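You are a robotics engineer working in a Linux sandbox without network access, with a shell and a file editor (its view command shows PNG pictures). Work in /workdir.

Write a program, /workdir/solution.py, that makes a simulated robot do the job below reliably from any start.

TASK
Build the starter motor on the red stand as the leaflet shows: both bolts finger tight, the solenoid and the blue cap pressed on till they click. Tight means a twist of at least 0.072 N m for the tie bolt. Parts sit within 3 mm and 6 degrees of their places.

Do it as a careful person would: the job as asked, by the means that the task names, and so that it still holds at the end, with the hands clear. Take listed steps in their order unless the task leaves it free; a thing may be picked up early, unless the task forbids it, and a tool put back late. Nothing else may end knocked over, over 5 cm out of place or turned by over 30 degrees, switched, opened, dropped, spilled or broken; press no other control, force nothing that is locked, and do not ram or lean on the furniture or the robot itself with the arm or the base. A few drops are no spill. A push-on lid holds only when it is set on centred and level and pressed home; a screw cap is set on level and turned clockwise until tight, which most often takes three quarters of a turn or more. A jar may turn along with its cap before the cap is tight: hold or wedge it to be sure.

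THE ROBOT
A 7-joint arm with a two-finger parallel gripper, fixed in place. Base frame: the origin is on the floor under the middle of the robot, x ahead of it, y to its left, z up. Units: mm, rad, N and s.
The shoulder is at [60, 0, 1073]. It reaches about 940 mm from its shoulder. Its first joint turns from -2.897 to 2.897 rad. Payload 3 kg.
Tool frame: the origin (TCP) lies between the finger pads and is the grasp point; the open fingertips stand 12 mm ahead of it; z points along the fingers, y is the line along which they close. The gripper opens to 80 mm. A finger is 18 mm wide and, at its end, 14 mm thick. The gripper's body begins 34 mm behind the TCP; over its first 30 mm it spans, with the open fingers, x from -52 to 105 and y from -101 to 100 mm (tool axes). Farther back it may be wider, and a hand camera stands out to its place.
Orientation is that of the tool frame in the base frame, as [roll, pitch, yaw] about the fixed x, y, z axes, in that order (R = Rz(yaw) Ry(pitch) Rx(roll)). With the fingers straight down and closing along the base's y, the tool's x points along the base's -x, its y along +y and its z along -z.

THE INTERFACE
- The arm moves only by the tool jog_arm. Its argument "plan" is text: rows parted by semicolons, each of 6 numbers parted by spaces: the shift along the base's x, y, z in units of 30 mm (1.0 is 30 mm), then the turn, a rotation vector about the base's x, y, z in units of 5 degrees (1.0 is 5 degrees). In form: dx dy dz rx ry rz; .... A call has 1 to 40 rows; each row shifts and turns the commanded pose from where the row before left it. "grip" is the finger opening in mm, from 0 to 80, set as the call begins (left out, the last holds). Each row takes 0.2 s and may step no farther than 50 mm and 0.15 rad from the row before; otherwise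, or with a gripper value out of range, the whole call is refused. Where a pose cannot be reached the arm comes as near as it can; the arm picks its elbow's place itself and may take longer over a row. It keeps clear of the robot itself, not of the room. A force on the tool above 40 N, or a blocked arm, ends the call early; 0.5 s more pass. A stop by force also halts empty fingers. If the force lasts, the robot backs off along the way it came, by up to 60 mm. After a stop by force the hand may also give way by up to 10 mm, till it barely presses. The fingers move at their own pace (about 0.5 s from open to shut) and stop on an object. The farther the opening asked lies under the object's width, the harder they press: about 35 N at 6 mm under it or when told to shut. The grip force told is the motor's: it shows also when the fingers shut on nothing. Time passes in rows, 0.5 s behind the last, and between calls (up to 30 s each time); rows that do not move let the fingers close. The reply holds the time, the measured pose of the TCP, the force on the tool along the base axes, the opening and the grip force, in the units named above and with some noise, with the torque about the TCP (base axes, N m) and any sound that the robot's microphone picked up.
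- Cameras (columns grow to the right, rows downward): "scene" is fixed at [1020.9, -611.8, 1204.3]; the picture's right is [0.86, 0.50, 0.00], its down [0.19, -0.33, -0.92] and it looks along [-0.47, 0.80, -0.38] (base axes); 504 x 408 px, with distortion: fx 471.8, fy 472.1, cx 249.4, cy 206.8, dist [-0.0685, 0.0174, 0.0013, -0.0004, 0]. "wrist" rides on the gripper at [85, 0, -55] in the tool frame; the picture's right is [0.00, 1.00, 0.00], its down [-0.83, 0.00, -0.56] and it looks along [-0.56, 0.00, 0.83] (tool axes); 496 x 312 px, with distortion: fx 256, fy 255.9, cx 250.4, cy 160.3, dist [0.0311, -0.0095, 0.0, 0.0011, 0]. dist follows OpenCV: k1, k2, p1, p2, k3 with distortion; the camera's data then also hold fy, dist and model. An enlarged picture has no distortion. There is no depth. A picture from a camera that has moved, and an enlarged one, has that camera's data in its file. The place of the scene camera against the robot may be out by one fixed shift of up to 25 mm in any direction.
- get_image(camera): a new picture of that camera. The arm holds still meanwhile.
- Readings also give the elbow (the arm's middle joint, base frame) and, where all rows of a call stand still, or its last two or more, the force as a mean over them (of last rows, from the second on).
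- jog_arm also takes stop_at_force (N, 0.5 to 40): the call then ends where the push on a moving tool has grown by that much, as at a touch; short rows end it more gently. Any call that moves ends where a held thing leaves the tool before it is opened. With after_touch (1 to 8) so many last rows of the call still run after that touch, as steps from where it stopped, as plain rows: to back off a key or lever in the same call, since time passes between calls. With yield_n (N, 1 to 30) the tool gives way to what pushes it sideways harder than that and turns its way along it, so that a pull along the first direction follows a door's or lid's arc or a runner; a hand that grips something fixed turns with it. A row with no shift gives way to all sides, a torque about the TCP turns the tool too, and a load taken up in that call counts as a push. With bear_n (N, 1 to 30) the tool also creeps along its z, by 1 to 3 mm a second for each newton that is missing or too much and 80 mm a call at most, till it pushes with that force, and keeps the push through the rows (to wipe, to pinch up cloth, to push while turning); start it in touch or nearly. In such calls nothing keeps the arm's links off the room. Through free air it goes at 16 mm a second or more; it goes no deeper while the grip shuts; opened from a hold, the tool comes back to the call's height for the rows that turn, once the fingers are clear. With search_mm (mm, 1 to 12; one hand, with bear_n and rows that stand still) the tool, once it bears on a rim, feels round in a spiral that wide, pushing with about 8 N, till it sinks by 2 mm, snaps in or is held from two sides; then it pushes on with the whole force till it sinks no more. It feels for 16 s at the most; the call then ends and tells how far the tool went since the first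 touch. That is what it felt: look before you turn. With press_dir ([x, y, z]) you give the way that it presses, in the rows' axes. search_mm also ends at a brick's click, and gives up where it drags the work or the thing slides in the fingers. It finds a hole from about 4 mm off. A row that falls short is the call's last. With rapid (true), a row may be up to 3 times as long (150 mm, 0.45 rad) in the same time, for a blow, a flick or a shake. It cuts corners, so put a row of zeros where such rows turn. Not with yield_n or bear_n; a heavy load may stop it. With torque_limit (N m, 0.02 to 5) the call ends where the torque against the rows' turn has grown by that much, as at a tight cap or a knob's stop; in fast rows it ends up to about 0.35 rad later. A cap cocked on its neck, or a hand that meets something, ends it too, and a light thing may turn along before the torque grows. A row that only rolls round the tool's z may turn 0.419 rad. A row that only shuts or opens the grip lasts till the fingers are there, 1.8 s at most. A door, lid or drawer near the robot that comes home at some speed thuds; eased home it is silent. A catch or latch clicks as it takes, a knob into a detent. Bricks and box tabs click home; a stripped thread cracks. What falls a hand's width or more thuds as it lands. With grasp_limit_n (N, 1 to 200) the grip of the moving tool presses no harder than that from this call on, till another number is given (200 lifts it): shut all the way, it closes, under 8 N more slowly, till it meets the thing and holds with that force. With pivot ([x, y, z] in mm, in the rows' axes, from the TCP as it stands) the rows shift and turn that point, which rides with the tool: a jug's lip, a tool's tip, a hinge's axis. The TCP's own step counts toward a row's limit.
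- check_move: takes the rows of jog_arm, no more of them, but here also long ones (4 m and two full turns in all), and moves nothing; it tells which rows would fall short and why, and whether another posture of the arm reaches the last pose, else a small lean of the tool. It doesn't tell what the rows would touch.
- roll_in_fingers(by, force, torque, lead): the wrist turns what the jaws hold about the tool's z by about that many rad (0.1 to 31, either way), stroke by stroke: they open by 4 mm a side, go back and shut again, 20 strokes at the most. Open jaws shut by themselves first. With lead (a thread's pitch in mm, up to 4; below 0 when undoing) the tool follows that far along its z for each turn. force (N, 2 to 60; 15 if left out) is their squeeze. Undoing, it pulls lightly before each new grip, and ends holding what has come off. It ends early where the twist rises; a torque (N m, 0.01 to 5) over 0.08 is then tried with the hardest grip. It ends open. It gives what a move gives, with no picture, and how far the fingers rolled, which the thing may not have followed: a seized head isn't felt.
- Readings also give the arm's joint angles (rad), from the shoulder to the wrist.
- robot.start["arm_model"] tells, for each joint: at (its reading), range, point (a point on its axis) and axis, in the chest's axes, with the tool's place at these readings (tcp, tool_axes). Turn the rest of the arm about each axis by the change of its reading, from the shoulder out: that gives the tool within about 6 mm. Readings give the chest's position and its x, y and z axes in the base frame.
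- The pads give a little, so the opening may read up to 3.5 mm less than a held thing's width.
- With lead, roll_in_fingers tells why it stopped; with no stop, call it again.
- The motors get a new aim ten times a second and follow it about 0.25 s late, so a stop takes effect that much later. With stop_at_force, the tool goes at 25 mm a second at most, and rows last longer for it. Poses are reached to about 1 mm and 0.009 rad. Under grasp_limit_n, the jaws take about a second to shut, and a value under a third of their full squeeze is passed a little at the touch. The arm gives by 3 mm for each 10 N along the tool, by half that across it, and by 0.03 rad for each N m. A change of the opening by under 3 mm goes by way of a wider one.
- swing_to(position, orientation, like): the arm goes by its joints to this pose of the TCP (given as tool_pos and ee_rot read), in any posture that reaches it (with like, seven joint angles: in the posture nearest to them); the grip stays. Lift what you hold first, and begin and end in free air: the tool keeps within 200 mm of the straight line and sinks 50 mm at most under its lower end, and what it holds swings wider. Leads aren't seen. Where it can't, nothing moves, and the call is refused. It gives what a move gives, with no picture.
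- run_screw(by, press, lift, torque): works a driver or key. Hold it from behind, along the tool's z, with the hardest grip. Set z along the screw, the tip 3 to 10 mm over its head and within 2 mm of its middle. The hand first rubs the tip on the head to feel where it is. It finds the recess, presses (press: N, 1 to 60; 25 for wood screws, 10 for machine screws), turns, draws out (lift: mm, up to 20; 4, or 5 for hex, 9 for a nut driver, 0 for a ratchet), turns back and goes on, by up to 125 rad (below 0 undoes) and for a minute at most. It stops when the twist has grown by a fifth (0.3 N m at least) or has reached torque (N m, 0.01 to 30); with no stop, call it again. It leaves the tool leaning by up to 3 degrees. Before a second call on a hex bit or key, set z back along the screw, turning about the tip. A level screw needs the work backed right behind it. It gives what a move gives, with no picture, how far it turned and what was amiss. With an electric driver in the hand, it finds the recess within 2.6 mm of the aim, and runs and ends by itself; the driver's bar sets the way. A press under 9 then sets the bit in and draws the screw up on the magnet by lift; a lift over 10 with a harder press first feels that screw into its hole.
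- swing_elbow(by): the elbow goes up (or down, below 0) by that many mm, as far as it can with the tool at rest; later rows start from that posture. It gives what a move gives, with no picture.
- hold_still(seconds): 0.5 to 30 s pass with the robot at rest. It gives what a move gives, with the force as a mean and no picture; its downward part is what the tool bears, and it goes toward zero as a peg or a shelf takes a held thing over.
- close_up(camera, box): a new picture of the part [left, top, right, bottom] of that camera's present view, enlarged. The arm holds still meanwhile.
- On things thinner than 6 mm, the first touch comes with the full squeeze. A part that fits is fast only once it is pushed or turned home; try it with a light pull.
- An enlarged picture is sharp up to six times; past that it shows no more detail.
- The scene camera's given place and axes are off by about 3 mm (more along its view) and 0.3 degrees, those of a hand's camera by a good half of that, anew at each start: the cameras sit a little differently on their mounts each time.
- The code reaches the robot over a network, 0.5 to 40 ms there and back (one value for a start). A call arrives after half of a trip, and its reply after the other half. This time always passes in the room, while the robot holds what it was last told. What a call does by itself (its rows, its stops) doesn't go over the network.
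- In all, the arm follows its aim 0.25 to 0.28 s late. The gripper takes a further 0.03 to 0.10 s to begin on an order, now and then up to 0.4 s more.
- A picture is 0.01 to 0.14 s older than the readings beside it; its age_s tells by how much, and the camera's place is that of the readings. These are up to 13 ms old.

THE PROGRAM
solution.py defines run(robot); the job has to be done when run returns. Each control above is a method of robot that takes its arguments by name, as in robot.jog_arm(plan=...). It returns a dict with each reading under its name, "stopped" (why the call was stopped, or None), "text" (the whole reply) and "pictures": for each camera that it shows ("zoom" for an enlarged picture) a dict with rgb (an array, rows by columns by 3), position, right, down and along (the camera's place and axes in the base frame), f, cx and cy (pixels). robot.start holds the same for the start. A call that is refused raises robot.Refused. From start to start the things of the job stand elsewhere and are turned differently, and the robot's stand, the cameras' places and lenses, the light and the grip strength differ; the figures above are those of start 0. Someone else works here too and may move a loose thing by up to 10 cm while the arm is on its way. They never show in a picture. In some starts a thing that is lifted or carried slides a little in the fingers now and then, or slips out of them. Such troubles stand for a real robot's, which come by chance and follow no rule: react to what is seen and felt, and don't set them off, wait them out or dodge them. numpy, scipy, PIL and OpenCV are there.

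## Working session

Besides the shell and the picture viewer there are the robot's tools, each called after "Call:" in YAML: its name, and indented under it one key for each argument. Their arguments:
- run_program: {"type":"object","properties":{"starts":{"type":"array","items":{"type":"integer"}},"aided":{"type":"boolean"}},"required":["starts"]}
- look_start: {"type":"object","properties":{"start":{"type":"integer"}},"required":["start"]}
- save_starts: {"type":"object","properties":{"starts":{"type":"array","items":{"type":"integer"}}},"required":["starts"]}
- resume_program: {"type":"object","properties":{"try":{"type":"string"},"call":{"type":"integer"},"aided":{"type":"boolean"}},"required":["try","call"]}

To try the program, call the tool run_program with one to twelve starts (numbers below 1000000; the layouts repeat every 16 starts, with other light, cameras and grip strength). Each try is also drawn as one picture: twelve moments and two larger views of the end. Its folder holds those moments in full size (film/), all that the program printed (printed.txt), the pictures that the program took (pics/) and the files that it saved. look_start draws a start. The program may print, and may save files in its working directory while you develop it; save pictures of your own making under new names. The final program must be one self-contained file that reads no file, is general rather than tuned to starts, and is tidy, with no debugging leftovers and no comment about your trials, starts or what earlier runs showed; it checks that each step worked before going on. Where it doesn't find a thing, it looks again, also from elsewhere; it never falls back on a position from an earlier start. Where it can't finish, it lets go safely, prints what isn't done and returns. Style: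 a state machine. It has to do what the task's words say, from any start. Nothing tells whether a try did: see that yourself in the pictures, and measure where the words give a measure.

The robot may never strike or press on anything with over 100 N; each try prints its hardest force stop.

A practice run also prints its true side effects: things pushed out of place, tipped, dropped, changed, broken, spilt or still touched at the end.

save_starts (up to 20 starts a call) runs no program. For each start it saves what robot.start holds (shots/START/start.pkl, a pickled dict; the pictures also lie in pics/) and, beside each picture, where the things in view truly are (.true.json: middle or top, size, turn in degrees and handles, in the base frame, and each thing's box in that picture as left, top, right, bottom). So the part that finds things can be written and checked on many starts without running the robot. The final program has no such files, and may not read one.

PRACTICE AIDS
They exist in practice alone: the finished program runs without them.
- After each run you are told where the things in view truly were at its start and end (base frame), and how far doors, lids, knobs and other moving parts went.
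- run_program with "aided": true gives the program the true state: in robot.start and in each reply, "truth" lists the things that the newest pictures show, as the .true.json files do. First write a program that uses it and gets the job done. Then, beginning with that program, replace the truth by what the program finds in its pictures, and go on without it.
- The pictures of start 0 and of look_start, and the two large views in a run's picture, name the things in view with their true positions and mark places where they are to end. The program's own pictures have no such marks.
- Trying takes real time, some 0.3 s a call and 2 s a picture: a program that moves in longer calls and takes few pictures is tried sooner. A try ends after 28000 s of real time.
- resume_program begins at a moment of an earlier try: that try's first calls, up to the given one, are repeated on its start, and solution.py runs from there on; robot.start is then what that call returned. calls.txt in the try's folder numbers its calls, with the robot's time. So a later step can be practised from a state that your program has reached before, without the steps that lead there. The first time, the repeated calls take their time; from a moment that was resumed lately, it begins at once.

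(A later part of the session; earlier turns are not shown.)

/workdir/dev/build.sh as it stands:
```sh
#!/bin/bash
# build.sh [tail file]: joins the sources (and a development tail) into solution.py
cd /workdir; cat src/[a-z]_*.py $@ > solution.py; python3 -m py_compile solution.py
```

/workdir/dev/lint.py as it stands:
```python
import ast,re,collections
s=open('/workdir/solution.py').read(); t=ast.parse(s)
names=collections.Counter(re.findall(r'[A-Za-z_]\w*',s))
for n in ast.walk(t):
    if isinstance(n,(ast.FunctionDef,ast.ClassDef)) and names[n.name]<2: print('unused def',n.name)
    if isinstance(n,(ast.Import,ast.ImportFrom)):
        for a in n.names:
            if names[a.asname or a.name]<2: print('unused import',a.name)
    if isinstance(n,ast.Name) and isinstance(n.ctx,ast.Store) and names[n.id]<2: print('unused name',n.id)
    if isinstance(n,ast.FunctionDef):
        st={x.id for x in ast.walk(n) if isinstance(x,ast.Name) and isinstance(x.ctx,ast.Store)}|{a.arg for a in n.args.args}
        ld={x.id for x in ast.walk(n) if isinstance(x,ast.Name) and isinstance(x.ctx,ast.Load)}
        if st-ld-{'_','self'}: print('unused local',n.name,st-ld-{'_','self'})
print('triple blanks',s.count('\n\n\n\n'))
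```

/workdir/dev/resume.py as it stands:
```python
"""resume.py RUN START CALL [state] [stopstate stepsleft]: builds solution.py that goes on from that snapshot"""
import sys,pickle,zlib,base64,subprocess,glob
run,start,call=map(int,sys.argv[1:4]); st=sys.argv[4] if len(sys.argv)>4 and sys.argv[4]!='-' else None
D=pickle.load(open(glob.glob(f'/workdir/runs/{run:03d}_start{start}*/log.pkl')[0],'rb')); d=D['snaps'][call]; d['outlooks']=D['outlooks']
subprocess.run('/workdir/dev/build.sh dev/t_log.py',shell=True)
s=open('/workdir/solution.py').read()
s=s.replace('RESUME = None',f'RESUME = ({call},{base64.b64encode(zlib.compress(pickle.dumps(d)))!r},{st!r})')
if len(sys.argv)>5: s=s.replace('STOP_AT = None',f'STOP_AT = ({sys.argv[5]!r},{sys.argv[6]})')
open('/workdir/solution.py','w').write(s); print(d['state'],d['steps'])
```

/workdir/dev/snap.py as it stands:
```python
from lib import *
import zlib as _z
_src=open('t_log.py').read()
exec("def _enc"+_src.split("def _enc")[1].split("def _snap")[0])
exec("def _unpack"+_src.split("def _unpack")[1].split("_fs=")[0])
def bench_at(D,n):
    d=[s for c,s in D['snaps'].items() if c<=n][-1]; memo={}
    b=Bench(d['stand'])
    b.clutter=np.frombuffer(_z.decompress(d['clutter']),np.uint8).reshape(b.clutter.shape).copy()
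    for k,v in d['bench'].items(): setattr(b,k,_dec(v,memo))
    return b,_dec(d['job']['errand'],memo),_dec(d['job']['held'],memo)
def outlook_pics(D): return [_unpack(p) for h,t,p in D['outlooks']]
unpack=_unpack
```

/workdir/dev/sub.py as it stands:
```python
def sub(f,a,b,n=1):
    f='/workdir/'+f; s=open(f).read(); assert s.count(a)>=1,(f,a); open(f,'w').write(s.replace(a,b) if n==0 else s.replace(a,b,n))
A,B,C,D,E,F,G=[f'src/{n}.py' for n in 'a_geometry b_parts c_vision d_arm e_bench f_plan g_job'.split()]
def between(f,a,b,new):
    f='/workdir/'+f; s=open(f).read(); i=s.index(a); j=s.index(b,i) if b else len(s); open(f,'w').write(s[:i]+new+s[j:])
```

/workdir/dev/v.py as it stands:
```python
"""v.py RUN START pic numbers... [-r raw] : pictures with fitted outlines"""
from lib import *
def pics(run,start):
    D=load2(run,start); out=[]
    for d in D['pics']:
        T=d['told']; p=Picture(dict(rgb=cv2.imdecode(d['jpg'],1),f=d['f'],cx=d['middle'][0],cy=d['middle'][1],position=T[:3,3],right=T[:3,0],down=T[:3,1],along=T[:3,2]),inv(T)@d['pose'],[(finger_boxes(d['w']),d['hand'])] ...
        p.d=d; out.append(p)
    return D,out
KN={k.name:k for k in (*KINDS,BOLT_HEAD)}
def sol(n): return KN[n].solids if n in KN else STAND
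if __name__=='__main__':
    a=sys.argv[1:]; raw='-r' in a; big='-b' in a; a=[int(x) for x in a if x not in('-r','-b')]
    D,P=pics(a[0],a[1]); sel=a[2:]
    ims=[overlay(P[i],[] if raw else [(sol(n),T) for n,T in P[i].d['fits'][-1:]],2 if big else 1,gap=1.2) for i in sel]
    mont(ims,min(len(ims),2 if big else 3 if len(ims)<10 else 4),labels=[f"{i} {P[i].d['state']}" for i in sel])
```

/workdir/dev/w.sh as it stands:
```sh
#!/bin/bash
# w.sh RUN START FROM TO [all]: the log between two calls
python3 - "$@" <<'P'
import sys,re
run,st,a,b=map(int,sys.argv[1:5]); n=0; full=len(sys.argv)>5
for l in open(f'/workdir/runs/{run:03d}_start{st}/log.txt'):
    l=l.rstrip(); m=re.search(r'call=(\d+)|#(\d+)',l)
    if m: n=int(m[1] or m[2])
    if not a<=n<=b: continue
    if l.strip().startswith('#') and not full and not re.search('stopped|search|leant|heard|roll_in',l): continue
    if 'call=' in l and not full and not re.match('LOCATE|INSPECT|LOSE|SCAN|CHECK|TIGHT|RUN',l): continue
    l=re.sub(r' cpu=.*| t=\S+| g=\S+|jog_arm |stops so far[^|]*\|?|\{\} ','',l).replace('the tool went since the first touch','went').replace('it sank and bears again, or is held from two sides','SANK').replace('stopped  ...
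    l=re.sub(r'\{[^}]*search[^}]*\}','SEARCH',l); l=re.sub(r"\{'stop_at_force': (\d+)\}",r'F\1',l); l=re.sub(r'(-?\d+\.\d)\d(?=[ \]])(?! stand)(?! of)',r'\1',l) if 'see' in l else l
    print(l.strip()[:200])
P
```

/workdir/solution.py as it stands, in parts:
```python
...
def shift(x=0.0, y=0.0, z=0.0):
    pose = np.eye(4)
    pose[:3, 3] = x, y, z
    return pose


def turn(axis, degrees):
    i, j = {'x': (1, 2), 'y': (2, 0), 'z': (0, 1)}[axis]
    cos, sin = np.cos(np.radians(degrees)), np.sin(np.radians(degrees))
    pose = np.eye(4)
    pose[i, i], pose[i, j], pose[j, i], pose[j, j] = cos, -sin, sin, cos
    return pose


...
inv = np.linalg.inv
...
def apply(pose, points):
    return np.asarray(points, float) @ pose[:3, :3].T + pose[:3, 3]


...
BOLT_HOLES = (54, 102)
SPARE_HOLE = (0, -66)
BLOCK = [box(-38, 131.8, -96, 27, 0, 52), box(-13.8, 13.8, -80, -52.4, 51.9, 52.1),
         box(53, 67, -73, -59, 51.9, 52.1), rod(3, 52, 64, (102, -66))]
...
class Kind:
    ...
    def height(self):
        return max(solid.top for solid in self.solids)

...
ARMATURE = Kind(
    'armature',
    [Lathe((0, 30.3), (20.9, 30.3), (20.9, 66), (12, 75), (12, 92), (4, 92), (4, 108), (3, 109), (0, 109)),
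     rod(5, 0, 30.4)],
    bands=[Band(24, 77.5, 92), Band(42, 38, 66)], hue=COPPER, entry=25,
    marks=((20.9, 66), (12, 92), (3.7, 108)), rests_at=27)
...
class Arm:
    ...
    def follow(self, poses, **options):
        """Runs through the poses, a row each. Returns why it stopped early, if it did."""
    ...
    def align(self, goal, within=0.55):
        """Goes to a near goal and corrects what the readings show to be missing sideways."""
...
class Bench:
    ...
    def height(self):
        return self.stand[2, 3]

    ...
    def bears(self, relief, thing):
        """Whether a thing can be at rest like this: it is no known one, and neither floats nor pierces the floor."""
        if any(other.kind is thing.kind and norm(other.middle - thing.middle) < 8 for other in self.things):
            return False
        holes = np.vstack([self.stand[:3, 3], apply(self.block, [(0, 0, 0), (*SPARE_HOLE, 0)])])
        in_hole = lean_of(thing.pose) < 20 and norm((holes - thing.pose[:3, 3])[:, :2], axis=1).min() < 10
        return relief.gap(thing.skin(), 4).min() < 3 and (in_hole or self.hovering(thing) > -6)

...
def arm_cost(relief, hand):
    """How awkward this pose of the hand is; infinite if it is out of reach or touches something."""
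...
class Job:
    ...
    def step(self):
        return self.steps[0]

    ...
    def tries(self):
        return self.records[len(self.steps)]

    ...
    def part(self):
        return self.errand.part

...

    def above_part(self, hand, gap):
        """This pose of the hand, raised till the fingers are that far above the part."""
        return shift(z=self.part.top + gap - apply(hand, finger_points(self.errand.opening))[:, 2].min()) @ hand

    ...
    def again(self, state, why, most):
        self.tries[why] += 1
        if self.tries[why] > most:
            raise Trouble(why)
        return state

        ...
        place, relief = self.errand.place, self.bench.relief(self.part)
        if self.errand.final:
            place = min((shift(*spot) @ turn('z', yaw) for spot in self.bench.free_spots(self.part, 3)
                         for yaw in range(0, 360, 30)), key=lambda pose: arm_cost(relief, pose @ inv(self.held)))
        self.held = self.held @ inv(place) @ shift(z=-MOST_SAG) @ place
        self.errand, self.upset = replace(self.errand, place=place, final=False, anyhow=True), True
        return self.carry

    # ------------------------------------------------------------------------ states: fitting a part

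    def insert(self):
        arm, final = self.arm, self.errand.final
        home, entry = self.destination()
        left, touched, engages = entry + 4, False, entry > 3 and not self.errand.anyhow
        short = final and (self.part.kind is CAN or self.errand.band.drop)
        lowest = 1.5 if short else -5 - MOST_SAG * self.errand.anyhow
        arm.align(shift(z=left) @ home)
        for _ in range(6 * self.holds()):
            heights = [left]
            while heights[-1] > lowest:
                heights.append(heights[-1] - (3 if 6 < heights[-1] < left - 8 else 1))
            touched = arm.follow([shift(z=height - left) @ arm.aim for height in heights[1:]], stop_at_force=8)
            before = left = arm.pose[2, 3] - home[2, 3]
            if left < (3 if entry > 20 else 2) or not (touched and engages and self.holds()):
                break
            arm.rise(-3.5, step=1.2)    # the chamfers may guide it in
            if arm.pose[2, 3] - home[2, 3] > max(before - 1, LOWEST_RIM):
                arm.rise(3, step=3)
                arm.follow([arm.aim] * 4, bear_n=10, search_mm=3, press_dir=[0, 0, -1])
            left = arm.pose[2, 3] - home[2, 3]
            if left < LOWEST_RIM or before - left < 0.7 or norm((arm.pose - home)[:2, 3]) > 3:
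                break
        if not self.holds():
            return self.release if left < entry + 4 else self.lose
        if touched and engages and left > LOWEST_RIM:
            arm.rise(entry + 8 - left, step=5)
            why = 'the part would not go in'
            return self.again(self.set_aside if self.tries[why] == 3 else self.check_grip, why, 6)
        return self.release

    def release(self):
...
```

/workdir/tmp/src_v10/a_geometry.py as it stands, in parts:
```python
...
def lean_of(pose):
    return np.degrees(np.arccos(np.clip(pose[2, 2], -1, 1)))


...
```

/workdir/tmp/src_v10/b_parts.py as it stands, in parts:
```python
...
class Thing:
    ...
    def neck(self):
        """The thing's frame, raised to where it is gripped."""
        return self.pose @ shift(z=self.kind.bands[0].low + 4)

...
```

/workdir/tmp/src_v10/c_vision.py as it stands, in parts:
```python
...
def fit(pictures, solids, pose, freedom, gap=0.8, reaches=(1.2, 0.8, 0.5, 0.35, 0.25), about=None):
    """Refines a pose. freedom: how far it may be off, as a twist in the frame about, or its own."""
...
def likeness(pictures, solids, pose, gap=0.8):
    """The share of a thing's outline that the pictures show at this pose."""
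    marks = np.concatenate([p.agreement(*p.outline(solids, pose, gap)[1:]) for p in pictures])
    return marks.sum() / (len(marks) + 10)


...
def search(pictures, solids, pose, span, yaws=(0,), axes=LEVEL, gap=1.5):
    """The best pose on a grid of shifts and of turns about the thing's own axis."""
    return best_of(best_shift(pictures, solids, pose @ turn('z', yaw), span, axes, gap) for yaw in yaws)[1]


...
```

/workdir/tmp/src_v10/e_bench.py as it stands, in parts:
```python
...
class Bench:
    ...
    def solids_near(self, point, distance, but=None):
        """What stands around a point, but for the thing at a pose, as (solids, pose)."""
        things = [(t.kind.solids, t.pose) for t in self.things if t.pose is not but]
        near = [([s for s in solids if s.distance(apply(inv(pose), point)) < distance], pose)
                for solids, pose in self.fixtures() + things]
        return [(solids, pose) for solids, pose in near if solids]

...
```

```bash
cd /workdir/dev; python3 - <<'E'
from sub import *
sub(G,'''    def above_part(self, hand, gap):
''','''    def way_in(self, height):
        """The shift from its place to where the part passes this height. The armature draws the loose disc along."""
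        aside = np.zeros(2)
        if self.errand.final and self.step.kind is ARMATURE:
            aside = (self.bench.fitted[-1].pose - self.seat)[:2, 3]
        return shift(*aside * np.clip((height - 14) / 5, 0, 1), height)

    def above_part(self, hand, gap):
''')
sub(G,"        arm.align(shift(z=left) @ home)\n","        arm.align(self.way_in(left) @ home)\n")
sub(G,"""            touched = arm.follow([shift(z=height - left) @ arm.aim for height in heights[1:]], stop_at_force=8)
""","""            end = inv(self.way_in(left)) @ arm.aim
            touched = arm.follow([self.way_in(height) @ end for height in heights[1:]], stop_at_force=8)
""")
sub(G,"""            why = 'the part would not go in'
""","""            why = 'the part would not go in'
            if final and self.part.kind is ARMATURE and self.tries[why] % 2:
                return self.again(self.stow, why, 8)
""")
sub(G,"""return self.again(self.set_aside if self.tries[why] == 3 else self.check_grip, why, 6)""","""return self.again(self.set_aside if self.tries[why] == 3 else self.check_grip, why, 8)""")
sub(G,'''    # ------------------------------------------------------------------------ states: fitting a part
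''','''    def stow(self):
        """Sets out to leave the armature, which swings in the fingers when it meets a rim, in the wide spare hole."""
        hole, relief = shift(*apply(self.bench.block, (*SPARE_HOLE, ARMATURE.rests_at))), self.bench.relief(self.part)
        cost, yaw = min((arm_cost(relief, hole @ turn('z', yaw) @ inv(self.held)), yaw) for yaw in range(0, 360, 15))
        if cost == np.inf:
            return self.set_aside
        self.errand, self.upset = replace(self.errand, place=hole @ turn('z', yaw), final=False), True
        return self.carry

    # ------------------------------------------------------------------------ states: fitting a part
''')
E
./build.sh; python3 lint.py; awk 'length>120' ../solution.py; python3 resume.py 48 195 308 - locate 9
```

```text
unused local edges {'eye'}
triple blanks 0
check_grip 10
```

Call:
resume_program:
  try: "048_start195"
  call: 308

```text
start 195: the program ran to its end; ended at 698 s after 21 calls; force stops 0; side effects: sm plate on the floor; picture: runs/049_start195/film.png
truly, at the start (base frame, mm): pinion drive middle [481.0, 631.0, 770.0], turned 116.0 degrees; planet carrier middle [353.0, 402.0, 772.0], turned 96.0 degrees; planet gear middle [344.0, 480.0, 746.0], turned -13.0 degrees; planet gear middle [238.0, 531.0, 746.0], turned 47.0 degrees; ring gear middle [459.0, 328.0, 762.0], turned 19.0 degrees; bearing disc middle [787.0, 332.0, 746.0], turned 79.0 degrees; rewound armature middle [335.0, 717.0, 822.0], turned -45.0 degrees; field yoke middle [705.0, 411.0, 774.0], turned 107.0 degrees; brush ring middle [723.0, 36.0, 748.0], turned 132.0 degrees; rear bracket middle [585.0, 573.0, 754.0], turned -86.0 degrees; solenoid core middle [563.0, 309.0, 768.0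], turned -146.0 degrees; return spring middle [368.0, 642.0, 802.0], turned -33.0 degrees; tie bolt middle [376.0, 679.0, 818.0], turned -45.0 degrees; tie bolt middle [410.0, 645.0, 818.0], turned -45.0 degrees; solenoid can middle [688.0, 152.0, 781.0], turned 114.0 degrees; dust cap middle [629.0, 287.0, 747.0], turned 90.0 degrees
truly, at the end (base frame, mm): planet carrier middle [491.0, 470.0, 816.0], turned 74.0 degrees; planet gear middle [495.0, 456.0, 844.0], turned 59.0 degrees; planet gear middle [502.0, 480.0, 844.0], turned 30.0 degrees; ring gear middle [492.0, 470.0, 835.0], turned 65.0 degrees; rewound armature middle [490.0, 468.0, 892.0], turned -76.0 degrees; field yoke middle [705.0, 411.0, 774.0], turned 107.0 degrees; brush ring middle [723.0, 36.0, 748.0], turned 132.0 degrees; rear bracket middle [585.0, 573.0, 754.0], turned -86.0 degrees; solenoid core middle [563.0, 309.0, 768.0], turned -146.0 degrees; return spring middle [368.0, 642.0, 802.0], turned -33.0 degrees; tie bolt middle [376.0, 679.0, 818.0], turned -45.0 degrees; tie bolt middle [410.0, 645.0, 818.0], turned -45.0 degrees; solenoid can middle [688.0, 152.0, 781.0], turned 114.0 degrees; dust cap middle [629.0, 287.0, 747.0], turned 90.0 degrees; leaflet middle [749.0, 684.0, 873.0], turned -41.0 degrees
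Stopped at the field yoke: None.
Not done: field yoke, brush ring, rear bracket, tie bolt, tie bolt, solenoid core, return spring, solenoid can, blue cap
```

```bash
cd /workdir/dev; ./w.sh 49 195 0 9999 | cut -c1-150 | head -12; n=$(grep "^INSERT armature" ../runs/048_start196/log.txt | head -1 | sed 's/.*call=\([0-9]*\).*/\1/'); echo $n; grep "^CHECK_GRIP armature\|^INSERT armature" ../runs/037_start12[27]/log.txt | cut -c1-80; grep -c "left the tool" ../runs/037_start12[27]/log.txt;  grep "left the tool\|^LOSE" ../runs/037_start12[27]/log.txt | cut -c1-70
```

```text
#309 hold_still 1 {'seconds': 0.5} p=[501.1, 462.7, 952.5] F=[0.1, -0.4, -5.4] w=23.3 heard: thud, thud
CHECK_GRIP armature call=310
see [0] 0.21 stand[15.1 2.2 122.0 0.6 -1.6 -32.3] grip[-1.2 0.1 1.3 0.2 0.1 0.0]
see [0] 0.50 stand[6.6 16.8 116.5 4.1 4.6 -32.1] grip[-7.0 0.8 7.2 0.1 -7.1 0.0]
see [0] 0.55 stand[8.0 13.4 117.0 2.7 2.7 -32.2] grip[-7.0 0.8 6.3 -0.1 -4.7 0.0]
see [0] 0.56 stand[7.6 14.1 117.0 3.0 3.1 -32.2] grip[-6.9 0.8 6.4 -0.0 -5.2 0.0]
see [0] 0.54 stand[8.5 11.6 116.7 1.9 1.8 -32.2] grip[-7.0 0.8 6.5 -0.3 -3.5 0.0]
see [0] 0.56 stand[7.6 14.1 117.0 3.0 3.1 -32.2] grip[-6.9 0.8 6.4 -0.0 -5.2 0.0]
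#313 24 F8 p=[500.0, 458.2, 945.2] F=[-0.7, 0.7, -2.2] w=23.3 row 12: TOUCH
#316 4 SEARCH p=[502.5, 455.8, 944.4] F=[-1.0, 0.4, 3.3] w=23.4 went: [2.0, -1.9, -0.6]
AGAIN the part would not go in
CHECK_GRIP armature call=317
270
../runs/037_start122/log.txt:CHECK_GRIP armature call=273 cpu=132 real=632
../runs/037_start122/log.txt:INSERT armature call=274 cpu=135 real=641
../runs/037_start122/log.txt:CHECK_GRIP armature call=290 cpu=135 real=755
../runs/037_start122/log.txt:INSERT armature call=291 cpu=135 real=755
../runs/037_start122/log.txt:CHECK_GRIP armature call=300 cpu=135 real=799
../runs/037_start122/log.txt:INSERT armature call=301 cpu=135 real=800
../runs/037_start122/log.txt:CHECK_GRIP armature call=310 cpu=135 real=851
../runs/037_start122/log.txt:INSERT armature call=311 cpu=136 real=852
../runs/037_start122/log.txt:INSERT armature call=326 cpu=137 real=948
../runs/037_start122/log.txt:CHECK_GRIP armature call=377 cpu=187 real=1064
../runs/037_start122/log.txt:INSERT armature call=378 cpu=191 real=1068
../runs/037_start127/log.txt:CHECK_GRIP armature call=263 cpu=90 real=532
../runs/037_start127/log.txt:INSERT armature call=264 cpu=93 real=542
../runs/037_start127/log.txt:CHECK_GRIP armature call=270 cpu=93 real=582
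../runs/037_start127/log.txt:INSERT armature call=271 cpu=94 real=583
../runs/037_start127/log.txt:CHECK_GRIP armature call=279 cpu=94 real=621
../runs/037_start127/log.txt:INSERT armature call=280 cpu=94 real=621
../runs/037_start127/log.txt:CHECK_GRIP armature call=289 cpu=94 real=664
../runs/037_start127/log.txt:INSERT armature call=290 cpu=94 real=665
../runs/037_start127/log.txt:INSERT armature call=301 cpu=96 real=713
../runs/037_start127/log.txt:CHECK_GRIP armature call=331 cpu=131 real=808
../runs/037_start127/log.txt:INSERT armature call=332 cpu=135 real=812
../runs/037_start122/log.txt:0
../runs/037_start127/log.txt:0
../runs/037_start122/log.txt:LOSE pinion drive call=87 cpu=44 real=241
../runs/037_start122/log.txt:LOSE armature call=340 cpu=139 real=963
../runs/037_start127/log.txt:LOSE armature call=314 cpu=97 real=729
../runs/037_start127/log.txt:LOSE solenoid can call=595 cpu=190 real=1
```

```bash
cd /workdir/dev; python3 resume.py 37 127 270 - locate 9
```

```text
check_grip 10
```

Call:
resume_program:
  try: "037_start127"
  call: 270

```text
start 127: the program ran to its end; ended at 718 s after 70 calls; force stops 0; side effects: none; picture: runs/050_start127/film.png
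truly, at the start (base frame, mm): pinion drive middle [825.0, 156.0, 770.0], turned -158.0 degrees; planet carrier middle [558.0, 32.0, 772.0], turned -12.0 degrees; planet gear middle [568.0, 165.0, 746.0], turned -144.0 degrees; planet gear middle [790.0, 56.0, 746.0], turned -83.0 degrees; planet gear middle [797.0, 96.0, 746.0], turned 174.0 degrees; ring gear middle [523.0, -158.0, 762.0], turned 119.0 degrees; bearing disc middle [766.0, -188.0, 746.0], turned 168.0 degrees; rewound armature middle [744.0, 320.0, 822.0], turned -90.0 degrees; field yoke middle [663.0, 131.0, 774.0], turned -152.0 degrees; brush ring middle [801.0, -15.0, 748.0], turned -169.0 degrees; rear bracket middle [674.0, -204.0, 754.0], turned 166.0 degrees; solenoid core middle [798.0, -328.0, 768.0], turned 89.0 degrees; return spring middle [715.0, 252.0, 802.0], turned -76.0 degrees; tie bolt middle [746.0, 264.0, 818.0], turned -90.0 degrees; tie bolt middle [746.0, 216.0, 818.0], turned -90.0 degrees; solenoid can middle [638.0, -393.0, 781.0], turned 98.0 degrees
truly, at the end (base frame, mm): ring gear middle [679.0, 35.0, 835.0], turned 180.0 degrees; bearing disc middle [679.0, 34.0, 856.0], turned -166.0 degrees; rewound armature middle [679.0, 35.0, 893.0], turned -116.0 degrees; field yoke middle [663.0, 131.0, 774.0], turned -152.0 degrees; brush ring middle [558.0, 157.0, 748.0], turned 58.0 degrees; rear bracket middle [674.0, -204.0, 754.0], turned 166.0 degrees; solenoid core middle [798.0, -328.0, 768.0], turned 89.0 degrees; return spring middle [715.0, 252.0, 802.0], turned -76.0 degrees; tie bolt middle [746.0, 264.0, 818.0], turned -90.0 degrees; tie bolt middle [746.0, 216.0, 818.0], turned -90.0 degrees; solenoid can middle [638.0, -393.0, 781.0], turned 98.0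 degrees; dust cap middle [869.0, -260.0, 747.0], turned 59.0 degrees; leaflet middle [979.0, 20.0, 873.0], turned -90.0 degrees
Stopped at the field yoke: None.
Not done: field yoke, brush ring, rear bracket, tie bolt, tie bolt, solenoid core, return spring, solenoid can, blue cap
```

```bash
cd /workdir/dev; ./w.sh 50 127 0 9999 | cut -c1-150 | head -60
```

```text
CHECK_GRIP armature call=272
see [0] 0.53 stand[5.2 1.2 128.5 -0.0 -0.2 -30.2] grip[-4.3 -1.0 2.4 -0.2 0.3 0.0]
see [0] 0.53 stand[5.2 1.2 128.5 -0.0 -0.2 -30.2] grip[-4.3 -1.0 2.4 -0.2 0.3 0.0]
#278 24 F8 p=[675.2, 32.3, 951.7] F=[0.2, 0.0, -2.9] w=23.7 row 9: TOUCH
#281 4 SEARCH p=[675.6, 29.4, 951.5] F=[2.4, 1.6, 3.0] w=23.7 went: [-0.1, -2.7, -0.1]
AGAIN the part would not go in
CHECK_GRIP armature call=282
see [1] 0.48 stand[3.2 -0.6 129.0 0.2 0.0 -30.3] grip[-4.4 -0.7 2.4 -0.1 0.3 0.0]
see [1] 0.48 stand[3.2 -0.6 129.0 0.2 0.0 -30.3] grip[-4.4 -0.7 2.4 -0.1 0.3 0.0]
#288 24 F8 p=[676.0, 31.5, 951.4] F=[0.4, -0.1, -2.0] w=23.7 row 10: TOUCH
#291 4 SEARCH p=[676.9, 27.8, 951.4] F=[0.5, 2.4, 1.9] w=23.7 went: [0.4, -3.4, 0.0]
AGAIN the part would not go in
CHECK_GRIP armature call=294
see [2] 0.43 stand[-279.7 -1.8 57.3 0.0 0.1 -44.8] grip[-4.4 -1.0 3.1 -0.2 0.3 0.0]
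see [2] 0.43 stand[-279.7 -1.8 57.3 0.0 0.1 -44.8] grip[-4.4 -1.0 3.1 -0.2 0.3 0.0]
#299 25 F8 p=[673.2, 317.3, 856.1] F=[0.7, -0.2, -2.5] w=23.7 row 25: TOUCH
INSPECT bearing disc call=303
see [3, 4] 0.81 stand[0.7 -0.6 109.7 -0.2 -0.1 29.9]
LOCATE armature call=306
see [5] 0.30 stand[-286.9 -1.3 27.0 0.0 0.0 -44.8]
see [5] 0.32 stand[-286.0 -1.5 27.0 0.3 -0.4 -44.8]
armature cost 2.7 tilt 0 lean 1>0 partlean 1>0 w24 z90 open 38.0 skew 0,0
see [6] 0.32 stand[-285.1 -1.6 27.0 0.7 -1.0 -44.8]
CHECK_GRIP armature call=318
see [7] 0.38 stand[0.5 0.9 126.8 0.1 -0.0 -15.2] grip[0.1 -1.2 3.1 0.0 -0.0 -0.0]
see [7] 0.39 stand[4.2 -8.0 127.5 -5.4 -5.2 -14.9] grip[-2.0 -0.3 3.2 -0.1 7.5 0.0]
see [7] 0.38 stand[2.5 4.1 125.2 1.9 -2.5 -15.2] grip[-2.4 0.1 4.9 3.0 0.4 0.0]
see [7] 0.32 stand[-1.5 5.7 123.3 0.7 -0.9 -15.2] grip[-5.3 -0.1 6.6 1.1 0.1 0.0]
see [7] 0.36 stand[-8.9 13.7 122.8 4.4 5.0 -15.0] grip[-5.3 -0.3 7.7 -0.5 -6.6 0.0]
see [7] 0.38 stand[0.5 0.9 126.8 0.1 -0.0 -15.2] grip[0.1 -1.2 3.1 0.0 -0.0 -0.0]
#321 24 F8 p=[679.3, 34.9, 954.6] F=[-0.1, 0.0, -2.3] w=23.3 row 10: TOUCH
#324 4 SEARCH p=[679.6, 36.2, 954.2] F=[0.0, -0.1, 0.5] w=23.7 went: [1.5, 1.9, -0.4]
AGAIN the part would not go in
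CHECK_GRIP armature call=325
see [8] 0.49 stand[-0.6 0.6 130.9 -0.0 0.0 -15.3] grip[0.1 -1.2 1.1 0.0 0.0 0.0]
see [8] 0.49 stand[-0.6 0.6 130.9 -0.0 0.0 -15.3] grip[0.1 -1.2 1.1 0.0 0.0 0.0]
#331 24 F8 p=[678.9, 34.9, 954.5] F=[-0.2, 0.2, -1.4] w=23.7 row 6: TOUCH
#334 4 SEARCH p=[683.0, 36.7, 930.8] F=[-0.3, 0.3, -2.8] w=23.7 went: [4.0, 1.8, -23.6] | row 4: SANK; RESET
INSPECT armature call=336
see [9, 10] 0.59 stand[0.1 -0.9 98.1 -0.0 0.1 -15.3]
LOCATE field yoke call=340
```

```bash
cd /workdir/dev; cat > r9.py <<'E'
"""height of the armature in its holes"""
from v import *
from snap import bench_at
for a in sys.argv[1:]:
    run,st=map(int,a.split('/')); D,P=pics(run,st)
    for i,p in enumerate(P):
        if p.d['state']!='approach' or p.d['fits'][-1][0]!='armature': continue
        b,e,_=bench_at(D,p.d['n']-1); T=p.d['fits'][-1][1]; ps=P[i-1:i+1]
        if lean_of(T)>8: continue
        for q in ps: q.screens+=b.solids_near(e.part.middle,130,e.part.pose)
        R=[]
        for dz in np.arange(-6,2.1,1):
            q=search(ps,ARMATURE.solids,shift(z=dz)@T,2)
            q=fit(ps,ARMATURE.solids,q,(2,2,1,.03,.03,0),about=shift(*Thing(ARMATURE,q).neck[:3,3])); R.append((likeness(ps,ARMATURE.solids,q),q))
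        R.sort(key=lambda r:-r[0]); f=lambda q:(apply(inv(b.stand),q[:3,3]).round(1),np.degrees((inv(b.stand)@q)[:2,2]).round(1))
        print(st,i,f'{likeness(ps,ARMATURE.solids,T):.2f}',*f(T),*[x for l,q in R[:2] for x in (f'| {l:.2f}',*f(q))],flush=True)
E
(python3 r9.py 50/127 48/197 48/195 48/196 48/198 > ../tmp/r8a.txt 2>&1 &); python3 r9.py 47/181 48/190 48/188 48/189 48/191 48/192; sleep 3; cat ../tmp/r8a.txt
```

```text
181 28 0.60 [-286.3   65.8   27. ] [ 0.9 -0.6] | 0.61 [-286.4   65.9   26.2] [ 0.8 -0.6] | 0.60 [-286.4   65.9   26.6] [ 0.9 -0.7]
181 46 0.37 [-283.5   -0.4   27. ] [ 0.4 -0.3] | 0.47 [-284.5    0.7   22.9] [ 0.8 -0.1] | 0.46 [-284.6    2.4   20.9] [ 0.6 -0.6]
190 39 0.57 [-286.6   65.4   27. ] [ 1.1 -0.4] | 0.57 [-286.6   65.5   27.3] [ 1.3 -0.5] | 0.57 [-286.7   65.5   26.2] [ 1.  -0.4]
190 57 0.52 [-285.5   -0.5   27. ] [ 0.4 -0.7] | 0.60 [-285.7   -0.3   23.8] [ 0.6 -0.1] | 0.59 [-285.7   -0.3   23.2] [0.6 0.1]
188 57 0.61 [-286.6   64.2   27. ] [ 1.1 -0.5] | 0.62 [-286.7   64.2   27.4] [ 1.3 -0.6] | 0.62 [-286.6   64.3   27. ] [ 1.1 -0.6]
189 43 0.59 [-286.2   64.8   27. ] [ 0.9 -0.5] | 0.59 [-286.2   64.8   27.1] [ 0.9 -0.6] | 0.58 [-286.2   64.9   27.6] [ 1.  -0.6]
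191 46 0.57 [-286.7   63.9   27. ] [ 0.9 -0.6] | 0.56 [-286.7   64.    27. ] [ 0.9 -0.6] | 0.55 [-286.6   64.    27.8] [ 1.  -0.7]
192 56 0.59 [-286.7   64.8   27. ] [ 1.2 -0.6] | 0.60 [-286.8   64.9   26.7] [ 1.2 -0.6] | 0.60 [-286.7   64.9   26.2] [ 1.1 -0.5]
127 6 0.35 [-285.1   -1.6   27. ] [-1.3  0.2] | 0.43 [-284.6    0.2   21. ] [-1.7  0.3] | 0.42 [-284.7   -0.2   22.1] [-1.6  0.4]
197 79 0.49 [-286.5   64.    27. ] [ 0.8 -0.1] | 0.51 [-286.8   64.3   26.1] [ 0.9 -0.2] | 0.50 [-286.4   64.6   26.9] [ 0.9 -0.3]
197 97 0.37 [-285.1   -0.6   27. ] [ 1.1 -0.5] | 0.45 [-285.6    0.9   21. ] [ 1.6 -0.4] | 0.44 [-285.6    0.4   21.6] [ 1.6 -0.1]
195 57 0.60 [-286.8   64.4   27. ] [ 1.  -0.4] | 0.60 [-286.8   64.5   27.5] [ 1.2 -0.5] | 0.60 [-286.8   64.5   27. ] [ 1.1 -0.4]
196 43 0.59 [-286.4   65.7   27. ] [ 0.8 -0.6] | 0.61 [-286.5   65.8   27.8] [ 1.1 -0.7] | 0.61 [-286.4   65.8   27.3] [ 0.9 -0.7]
198 43 0.60 [-286.7   64.5   27. ] [ 1.  -0.7] | 0.61 [-286.8   64.5   26.3] [ 0.9 -0.6] | 0.60 [-286.8   64.6   26.8] [ 1.  -0.7]
```

```bash
cd /workdir/dev; grep -n "SPARE_HOLE" ../src/*.py; python3 - <<'E'
from sub import *
sub(B,"SPARE_HOLE = (0, -66)\n","SPARE_HOLE = (0, -66, 22)   # a wider hole, in which the armature's foot comes to rest here\n")
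sub(E,"(*SPARE_HOLE, 0)","SPARE_HOLE")
sub(F,"(*SPARE_HOLE, ARMATURE.rests_at)","SPARE_HOLE")
sub(G,"(*SPARE_HOLE, ARMATURE.rests_at)","SPARE_HOLE")
E
./build.sh; python3 lint.py; grep -n "SPARE_HOLE" ../solution.py; cd ..; dev/w.sh 48 192 478 492 a | cut -c1-260; dev/w.sh 48 193 340 358 a | cut -c1-200; cat src/d_arm.py | sed -n 108,218p
```

```text
../src/b_parts.py:25:SPARE_HOLE = (0, -66)
../src/e_bench.py:108:        holes = np.vstack([self.stand[:3, 3], apply(self.block, [(0, 0, 0), (*SPARE_HOLE, 0)])])
../src/f_plan.py:184:        spots = [apply(bench.block, (*SPARE_HOLE, ARMATURE.rests_at))]
../src/g_job.py:542:        hole, relief = shift(*apply(self.bench.block, (*SPARE_HOLE, ARMATURE.rests_at))), self.bench.relief(self.part)
unused local edges {'eye'}
triple blanks 0
291:SPARE_HOLE = (0, -66, 22)   # a wider hole, in which the armature's foot comes to rest here
1327:        holes = np.vstack([self.stand[:3, 3], apply(self.block, [(0, 0, 0), SPARE_HOLE])])
1678:        spots = [apply(bench.block, SPARE_HOLE)]
2420:        hole, relief = shift(*apply(self.bench.block, SPARE_HOLE)), self.bench.relief(self.part)
#478 4 t=1253.7 p=[572.0, 266.8, 980.7] F=[-0.1, -0.8, 0.1] w=20.4
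#479 15 {'grip': 80.0} p=[567.5, 295.9, 1012.9] F=[0.0, 0.5, -0.4] w=79.8
best 93 0.62 stand[0.01 -37.17 61.96 0.00 0.00 97.84] lean 0 of 0.58/0 0.51/0
TIGHTEN tie bolt call=480
#481 19 {'grip': 18.0} p=[623.1, 319.4, 967.0] F=[0.8, -0.1, 0.2] w=17.6
#482 8 F5 p=[622.1, 319.1, 952.8] F=[0.4, 0.1, -0.1] w=17.6
#483 4 t=1266.2 p=[623.1, 319.6, 953.1] F=[-0.1, 0.7, -0.4] w=17.6
#484 roll_in_fingers 1 {'by': 3.7699111843077517, 'force': 20, 'torque': 0.06, 'lead': 1.0} p=[623.4, 319.9, 952.9] F=[-0.7, 0.0, -0.6] w=16.5  stopped: the force on the tool passed its limit at 40 N 
#485 7 t=1286.7 p=[623.6, 319.9, 970.7] F=[0.3, 0.4, 0.1] w=9.2
#486 11 t=1289.4 p=[623.2, 319.6, 970.4] F=[-0.1, -0.3, -0.5] w=9.2
see [94] 0.67 stand[0.0 37.2 61.5 0.0 0.0 122.4]
#488 4 t=1291.1 p=[623.7, 320.1, 979.3] F=[-0.6, 0.5, -0.3] w=9.2
#489 10 {'grip': 18.0} p=[572.2, 266.7, 968.6] F=[-0.2, 0.1, 0.6] w=18.0
#490 9 F5 p=[571.3, 267.5, 953.0] F=[-0.8, 0.3, 0.1] w=18.0
#491 4 t=1297.3 p=[571.3, 267.5, 953.0] F=[-0.2, 0.2, -0.5] w=18.0
#492 roll_in_fingers 1 {'by': 3.7699111843077517, 'force': 20, 'torque': 0.06, 'lead': 1.0} p=[571.5, 267.1, 951.9] F=[0.5, -0.5, -0.1] w=16.4  fingers rolled: 3.77 | strokes: 3
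#340 29 t=682.7 p=[716.9, 83.2, 1099.8] F=[0.2, 0.1, 0.2] w=9.2
#341 4 t=684.1 p=[717.0, 83.3, 1098.5] F=[0.3, -0.6, 0.1] w=9.2
CHECK_GRIP tie bolt call=341
see [64] 0.51 stand[0.7 37.4 208.3 0.0 -0.0 47.7] grip[0.1 1.2 0.3 -0.1 0.0 -17.9]
see [64] 0.51 stand[0.7 37.4 208.3 0.0 -0.0 47.7] grip[0.1 1.2 0.3 -0.1 0.0 -17.9]
CHECK_TIP tie bolt call=342
#343 4 t=685.6 p=[716.1, 84.7, 1117.7] F=[0.1, -0.6, -0.1] w=9.2
#345 4 t=687.0 p=[716.8, 85.5, 1138.3] F=[0.5, 0.7, -0.4] w=9.2
tip moved [ 2.57  0.49 -0.04]
INSERT tie bolt call=346
#347 8 t=691.8 p=[716.1, 83.8, 1093.0] F=[0.1, -0.4, 0.1] w=9.2
#348 4 t=693.1 p=[716.5, 84.9, 1092.7] F=[-0.4, -0.1, 0.2] w=9.2
#349 4 t=694.5 p=[716.5, 84.9, 1092.7] F=[0.0, -0.4, 0.0] w=9.2
#350 4 t=695.8 p=[717.0, 83.1, 1093.8] F=[0.1, 0.1, -0.4] w=9.2
#351 40 F8 p=[717.1, 83.6, 991.4] F=[-1.0, -0.1, -0.5] w=9.2
#352 20 F8 p=[715.8, 84.1, 959.3] F=[0.5, 0.0, -1.2] w=9.2  row 15: the force on the tool passed its limit at 40 N (the readings are from after the stop); RESET
RELEASE tie bolt call=352
#353 2 {'grip': 16.0} p=[715.8, 84.2, 959.3] F=[-0.9, -0.5, 0.6] w=16.1
#354 8 t=711.1 p=[715.1, 85.0, 979.9] F=[0.2, -0.2, 0.1] w=16.1
INSPECT tie bolt call=354
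#356 4 t=712.5 p=[715.0, 85.0, 983.9] F=[-0.6, 0.2, 0.1] w=16.1
#357 15 {'grip': 80.0} p=[722.6, 114.1, 1016.8] F=[0.0, -0.2, -0.9] w=80.2
see [65, 66] 0.65 stand[0.2 36.6 67.4 0.0 0.0 90.0]
RUN_DOWN tie bolt call=358
    return min(between, key=lambda other: norm(row_between(other, pose) * (1, 1, 1, 50, 50, 50)))


class Arm:
    """Moves the hand. It keeps track of the pose aimed at, which the arm meets only roughly."""

    def __init__(self, robot):
        self.robot = robot
        self.aim, self.samples, self.sounds = None, 0, ''
        self.note(robot.hold_still(seconds=0.5), disturbed=True)

    def note(self, reply, path=(), disturbed=False):
        self.reply = reply
        roll, pitch, yaw = np.degrees(reply['ee_rot'])
        self.pose = shift(*reply['tool_pos']) @ turn('z', yaw) @ turn('y', pitch) @ turn('x', roll)
        self.force = np.array(reply['ft_force'])
        self.opening, self.joints = reply['gripper_width'], np.degrees(reply['joint angles'])
        self.sounds += f' {reply.get("heard") or ""}'.rstrip()
        self.stopped = reply['stopped']
        if path and not self.stopped and norm((self.pose - self.aim)[:3, 3]) > 15:
            self.stopped = 'the hand did not get there'
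        if self.stopped and "row's line" in reply['text'] and path:
            self.aim = nearest_on_path(path, self.pose)
        elif disturbed or self.stopped:
            self.aim, self.samples = self.pose.copy(), int(norm(self.force) < 3)
        elif norm(self.force) < 5:
            self.samples = min(self.samples + 1, 12)
            self.aim = stepped(self.aim, row_between(self.aim, self.pose) / self.samples)
        return self.stopped

    def follow(self, poses, **options):
        """Runs through the poses, a row each. Returns why it stopped early, if it did."""
        for first in range(0, len(poses), 40):
            path = [self.aim, *poses[first:first + 40]]
            rows = [row_between(*pair) / np.repeat((30, np.radians(5)), 3) for pair in itertools.pairwise(path)]
            plan = '; '.join(' '.join(f'{value:.5f}' for value in row) for row in rows)
            self.aim = path[-1]
            if self.note(self.robot.jog_arm(plan=plan, **options), path):
                break
        return self.stopped

    def move(self, *goals, step=35.0, **options):
        legs = [rows_along(ends, step) for ends in itertools.pairwise((self.aim, *goals))]
        return self.follow(sum(legs, []) + [goals[-1]] * SETTLING_ROWS, **options)

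    def align(self, goal, within=0.55):
        """Goes to a near goal and corrects what the readings show to be missing sideways."""
        for _ in range(4):
            if self.move(goal):
                break
            miss = self.pose[:2, 3] - goal[:2, 3]
            if norm(miss) < within:
                break
            self.aim = shift(*(0.6 * miss)) @ goal
        return self.stopped

    def rise(self, by, step=35.0, **options):
        return self.move(shift(z=by) @ self.aim, step=step, **options)

    def grip(self, opening, **options):
        self.follow([self.aim] * 2, grip=float(np.clip(opening, 0, 80)), **options)

    def roll_to(self, angle):
        """Rolls the hand till the last joint is at this angle."""
        way = angle - self.joints[6]
        self.follow([self.aim @ turn('z', part) for part in np.linspace(0, way, 2 + int(abs(way) / 8))])

    def raise_elbow(self):
        """Brings the elbow back over the arm, if it has strayed to one side."""
        side = unit(np.cross(posture(self.pose)[0][:3, 3] - SHOULDER, (0, 0, 1)))
        if abs((self.reply['elbow'] - SHOULDER) @ side) > 40:
            self.note(self.robot.swing_elbow(by=200), disturbed=True)

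    def is_twisted(self):
        return lean_of(self.pose) > 140 and (abs(self.joints[2]) > 75 or abs(self.joints[4]) > 100)

    def straighten(self, goal):
        """Swings to the goal in a plain posture. The hand has to be well clear of everything."""
        plain = np.radians([bearing_of(goal[:3, 3]), 0, 0, 130, 0, 50, 0])
        orientation = Rotation.from_matrix(goal[:3, :3]).as_euler('xyz')
        self.note(self.robot.swing_to(position=goal[:3, 3].tolist(), orientation=orientation.tolist(),
                                      like=plain.tolist()), disturbed=True)


class HandCamera:
    def __init__(self, robot, arm):
        self.robot, self.arm = robot, arm
        self.whole = Picture(robot.get_image(camera='wrist')['pictures']['wrist'])
        self.on_hand = inv(arm.pose) @ self.whole.told
        self.mount = np.eye(4)

    def shoot(self, points, most=6.0):
        """An enlarged picture that just holds the points, as far as they are in view."""
        size = np.array(self.whole.rgb.shape[1::-1], float)
        in_camera = apply(inv(self.arm.pose @ self.on_hand @ self.mount), np.reshape(points, (-1, 3)))
        pixels = np.clip(self.whole.pixels(in_camera), 0, size)
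        most = min(most, 8 * max(in_camera[:, 2].mean(), 50) / self.whole.f)
        extent = size * np.clip((np.ptp(pixels, axis=0) / size).max() * 1.03, 1 / most, 0.98)
        corner = np.clip((pixels.min(0) + pixels.max(0) - extent) / 2, 0, size - extent)
        reply = self.robot.close_up(camera='wrist', box=[round(v) for v in (*corner, *(corner + extent))])
        fingers = (finger_boxes(self.arm.opening), self.arm.pose)
        return Picture(reply['pictures']['zoom'], self.mount, [fingers])


def viewpoint(target, heading, slant, distance, off_axis=8):
    """The hand's pose from which the camera sees the target at this slant from plumb."""
    hand = attitude(heading, slant + off_axis - CAMERA_SQUINT)
    eye = np.asarray(target) - attitude(heading, slant)[:3, 2] * distance
    return shift(*(eye - apply(hand, CAMERA_PLACE))) @ hand
```

```bash
cd /workdir; ls; grep -n "def roll" -A45 src/g_job.py | head -90
```

```text
__pycache__
dev
pics
runs
shots
solution.py
src
start0
tmp
264:    def roll(self, bolt, turns, torque):
265-        """Turns a bolt in. Returns whether the twist rose to the torque, and how far the fingers rolled."""
266-        self.straddle(bolt)
267-        angle = self.arm.joints[6]
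268-        reply = self.robot.roll_in_fingers(by=float(2 * np.pi * turns), force=20, torque=torque, lead=BOLT_PITCH)
269-        self.arm.note(reply, disturbed=True)
270-        self.arm.rise(18, step=6)
271-        self.arm.roll_to(angle)
272-        return 'torque asked' in (reply['stopped'] or ''), reply['fingers rolled'] / (2 * np.pi)
273-
274-    # ------------------------------------------------------------------------ states: looking around
275-
276-    def find_stand(self):
277-        if tries := self.tries['the red stand was not found']:
278-            bearing = (45, 0, -45)[tries - 1]
279-            self.arm.move(viewpoint(polar(bearing, 600, BENCH_HEIGHT), bearing, 25, 450), grip=80)
280-        overviews = [Picture(self.robot.get_image(camera=name)['pictures'][name]) for name in ('scene', 'wrist')]
281-        for place in itertools.chain(*map(red_patches, overviews)):
282-            self.arm.move(viewpoint(place, bearing_of(place), 18, 380), grip=80)
283-            picture = self.camera.shoot(place, 1.7)
284-            chart = Chart(shift(*place[:2], BENCH_HEIGHT), (-160, 160), (-160, 160))
285-            scores = chart.circle_scores([picture], STAND_MARKS)
286-            (_, motor), (_, solenoid) = (chart.peaks(score, 1)[0] for score in scores)
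287-            apart = (solenoid - motor)[:2, 3]
288-            if abs(norm(apart) - SOLENOID_X) < 5:
289-                self.bench = Bench(motor @ turn('z', np.degrees(np.arctan2(apart[1], apart[0]))))
290-                return self.calibrate
291-        return self.again(self.find_stand, 'the red stand was not found', 3)
292-
293-    def calibrate(self):
294-        stand = self.bench.stand
295-        middle = apply(stand, (20, 0, 65))
296-        corners = apply(stand, list(itertools.product((-36, 84), (-50, 50), (60, 77))))
297-        pictures = []
298-        for aside, slant, distance in ((0, 15, 300), (-80, 25, 200), (0, 50, 280), (0, 60, 170),
299-                                       (0, 10, 150), (80, 25, 200), (165, 15, 200)):
300-            self.arm.move(viewpoint(middle, bearing_of(middle) + aside, slant, distance))
301-            pictures.append(self.camera.shoot(corners, 6 if pictures else 1.7))
302-        stand, self.camera.mount = fit_mount(pictures, STAND, stand)
303-        self.arm.rise(self.bench.height + 330 - self.arm.aim[2, 3])
304-        if likeness(pictures, STAND, stand) < 0.58:
305-            self.camera.mount = np.eye(4)
306-            return self.again(self.find_stand, 'the housing on the stand was not recognised', 2)
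307-        self.bench = Bench(stand)
308-        self.bench.wood = np.median(pictures[0].tones.reshape(-1, 3), 0)
309-        return self.survey
```

```bash
cd /workdir; grep -n "def rise" -A22 src/d_arm.py; cat dev/build.sh; wc -l solution.py
```

```text
164:    def rise(self, by, step=35.0, **options):
165-        return self.move(shift(z=by) @ self.aim, step=step, **options)
166-
167-    def grip(self, opening, **options):
168-        self.follow([self.aim] * 2, grip=float(np.clip(opening, 0, 80)), **options)
169-
170-    def roll_to(self, angle):
171-        """Rolls the hand till the last joint is at this angle."""
172-        way = angle - self.joints[6]
173-        self.follow([self.aim @ turn('z', part) for part in np.linspace(0, way, 2 + int(abs(way) / 8))])
174-
175-    def raise_elbow(self):
176-        """Brings the elbow back over the arm, if it has strayed to one side."""
177-        side = unit(np.cross(posture(self.pose)[0][:3, 3] - SHOULDER, (0, 0, 1)))
178-        if abs((self.reply['elbow'] - SHOULDER) @ side) > 40:
179-            self.note(self.robot.swing_elbow(by=200), disturbed=True)
180-
181-    def is_twisted(self):
182-        return lean_of(self.pose) > 140 and (abs(self.joints[2]) > 75 or abs(self.joints[4]) > 100)
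183-
184-    def straighten(self, goal):
185-        """Swings to the goal in a plain posture. The hand has to be well clear of everything."""
186-        plain = np.radians([bearing_of(goal[:3, 3]), 0, 0, 130, 0, 50, 0])
#!/bin/bash
# build.sh [tail file]: joins the sources (and a development tail) into solution.py
cd /workdir; cat src/[a-z]_*.py $@ > solution.py; python3 -m py_compile solution.py
2572 solution.py
```

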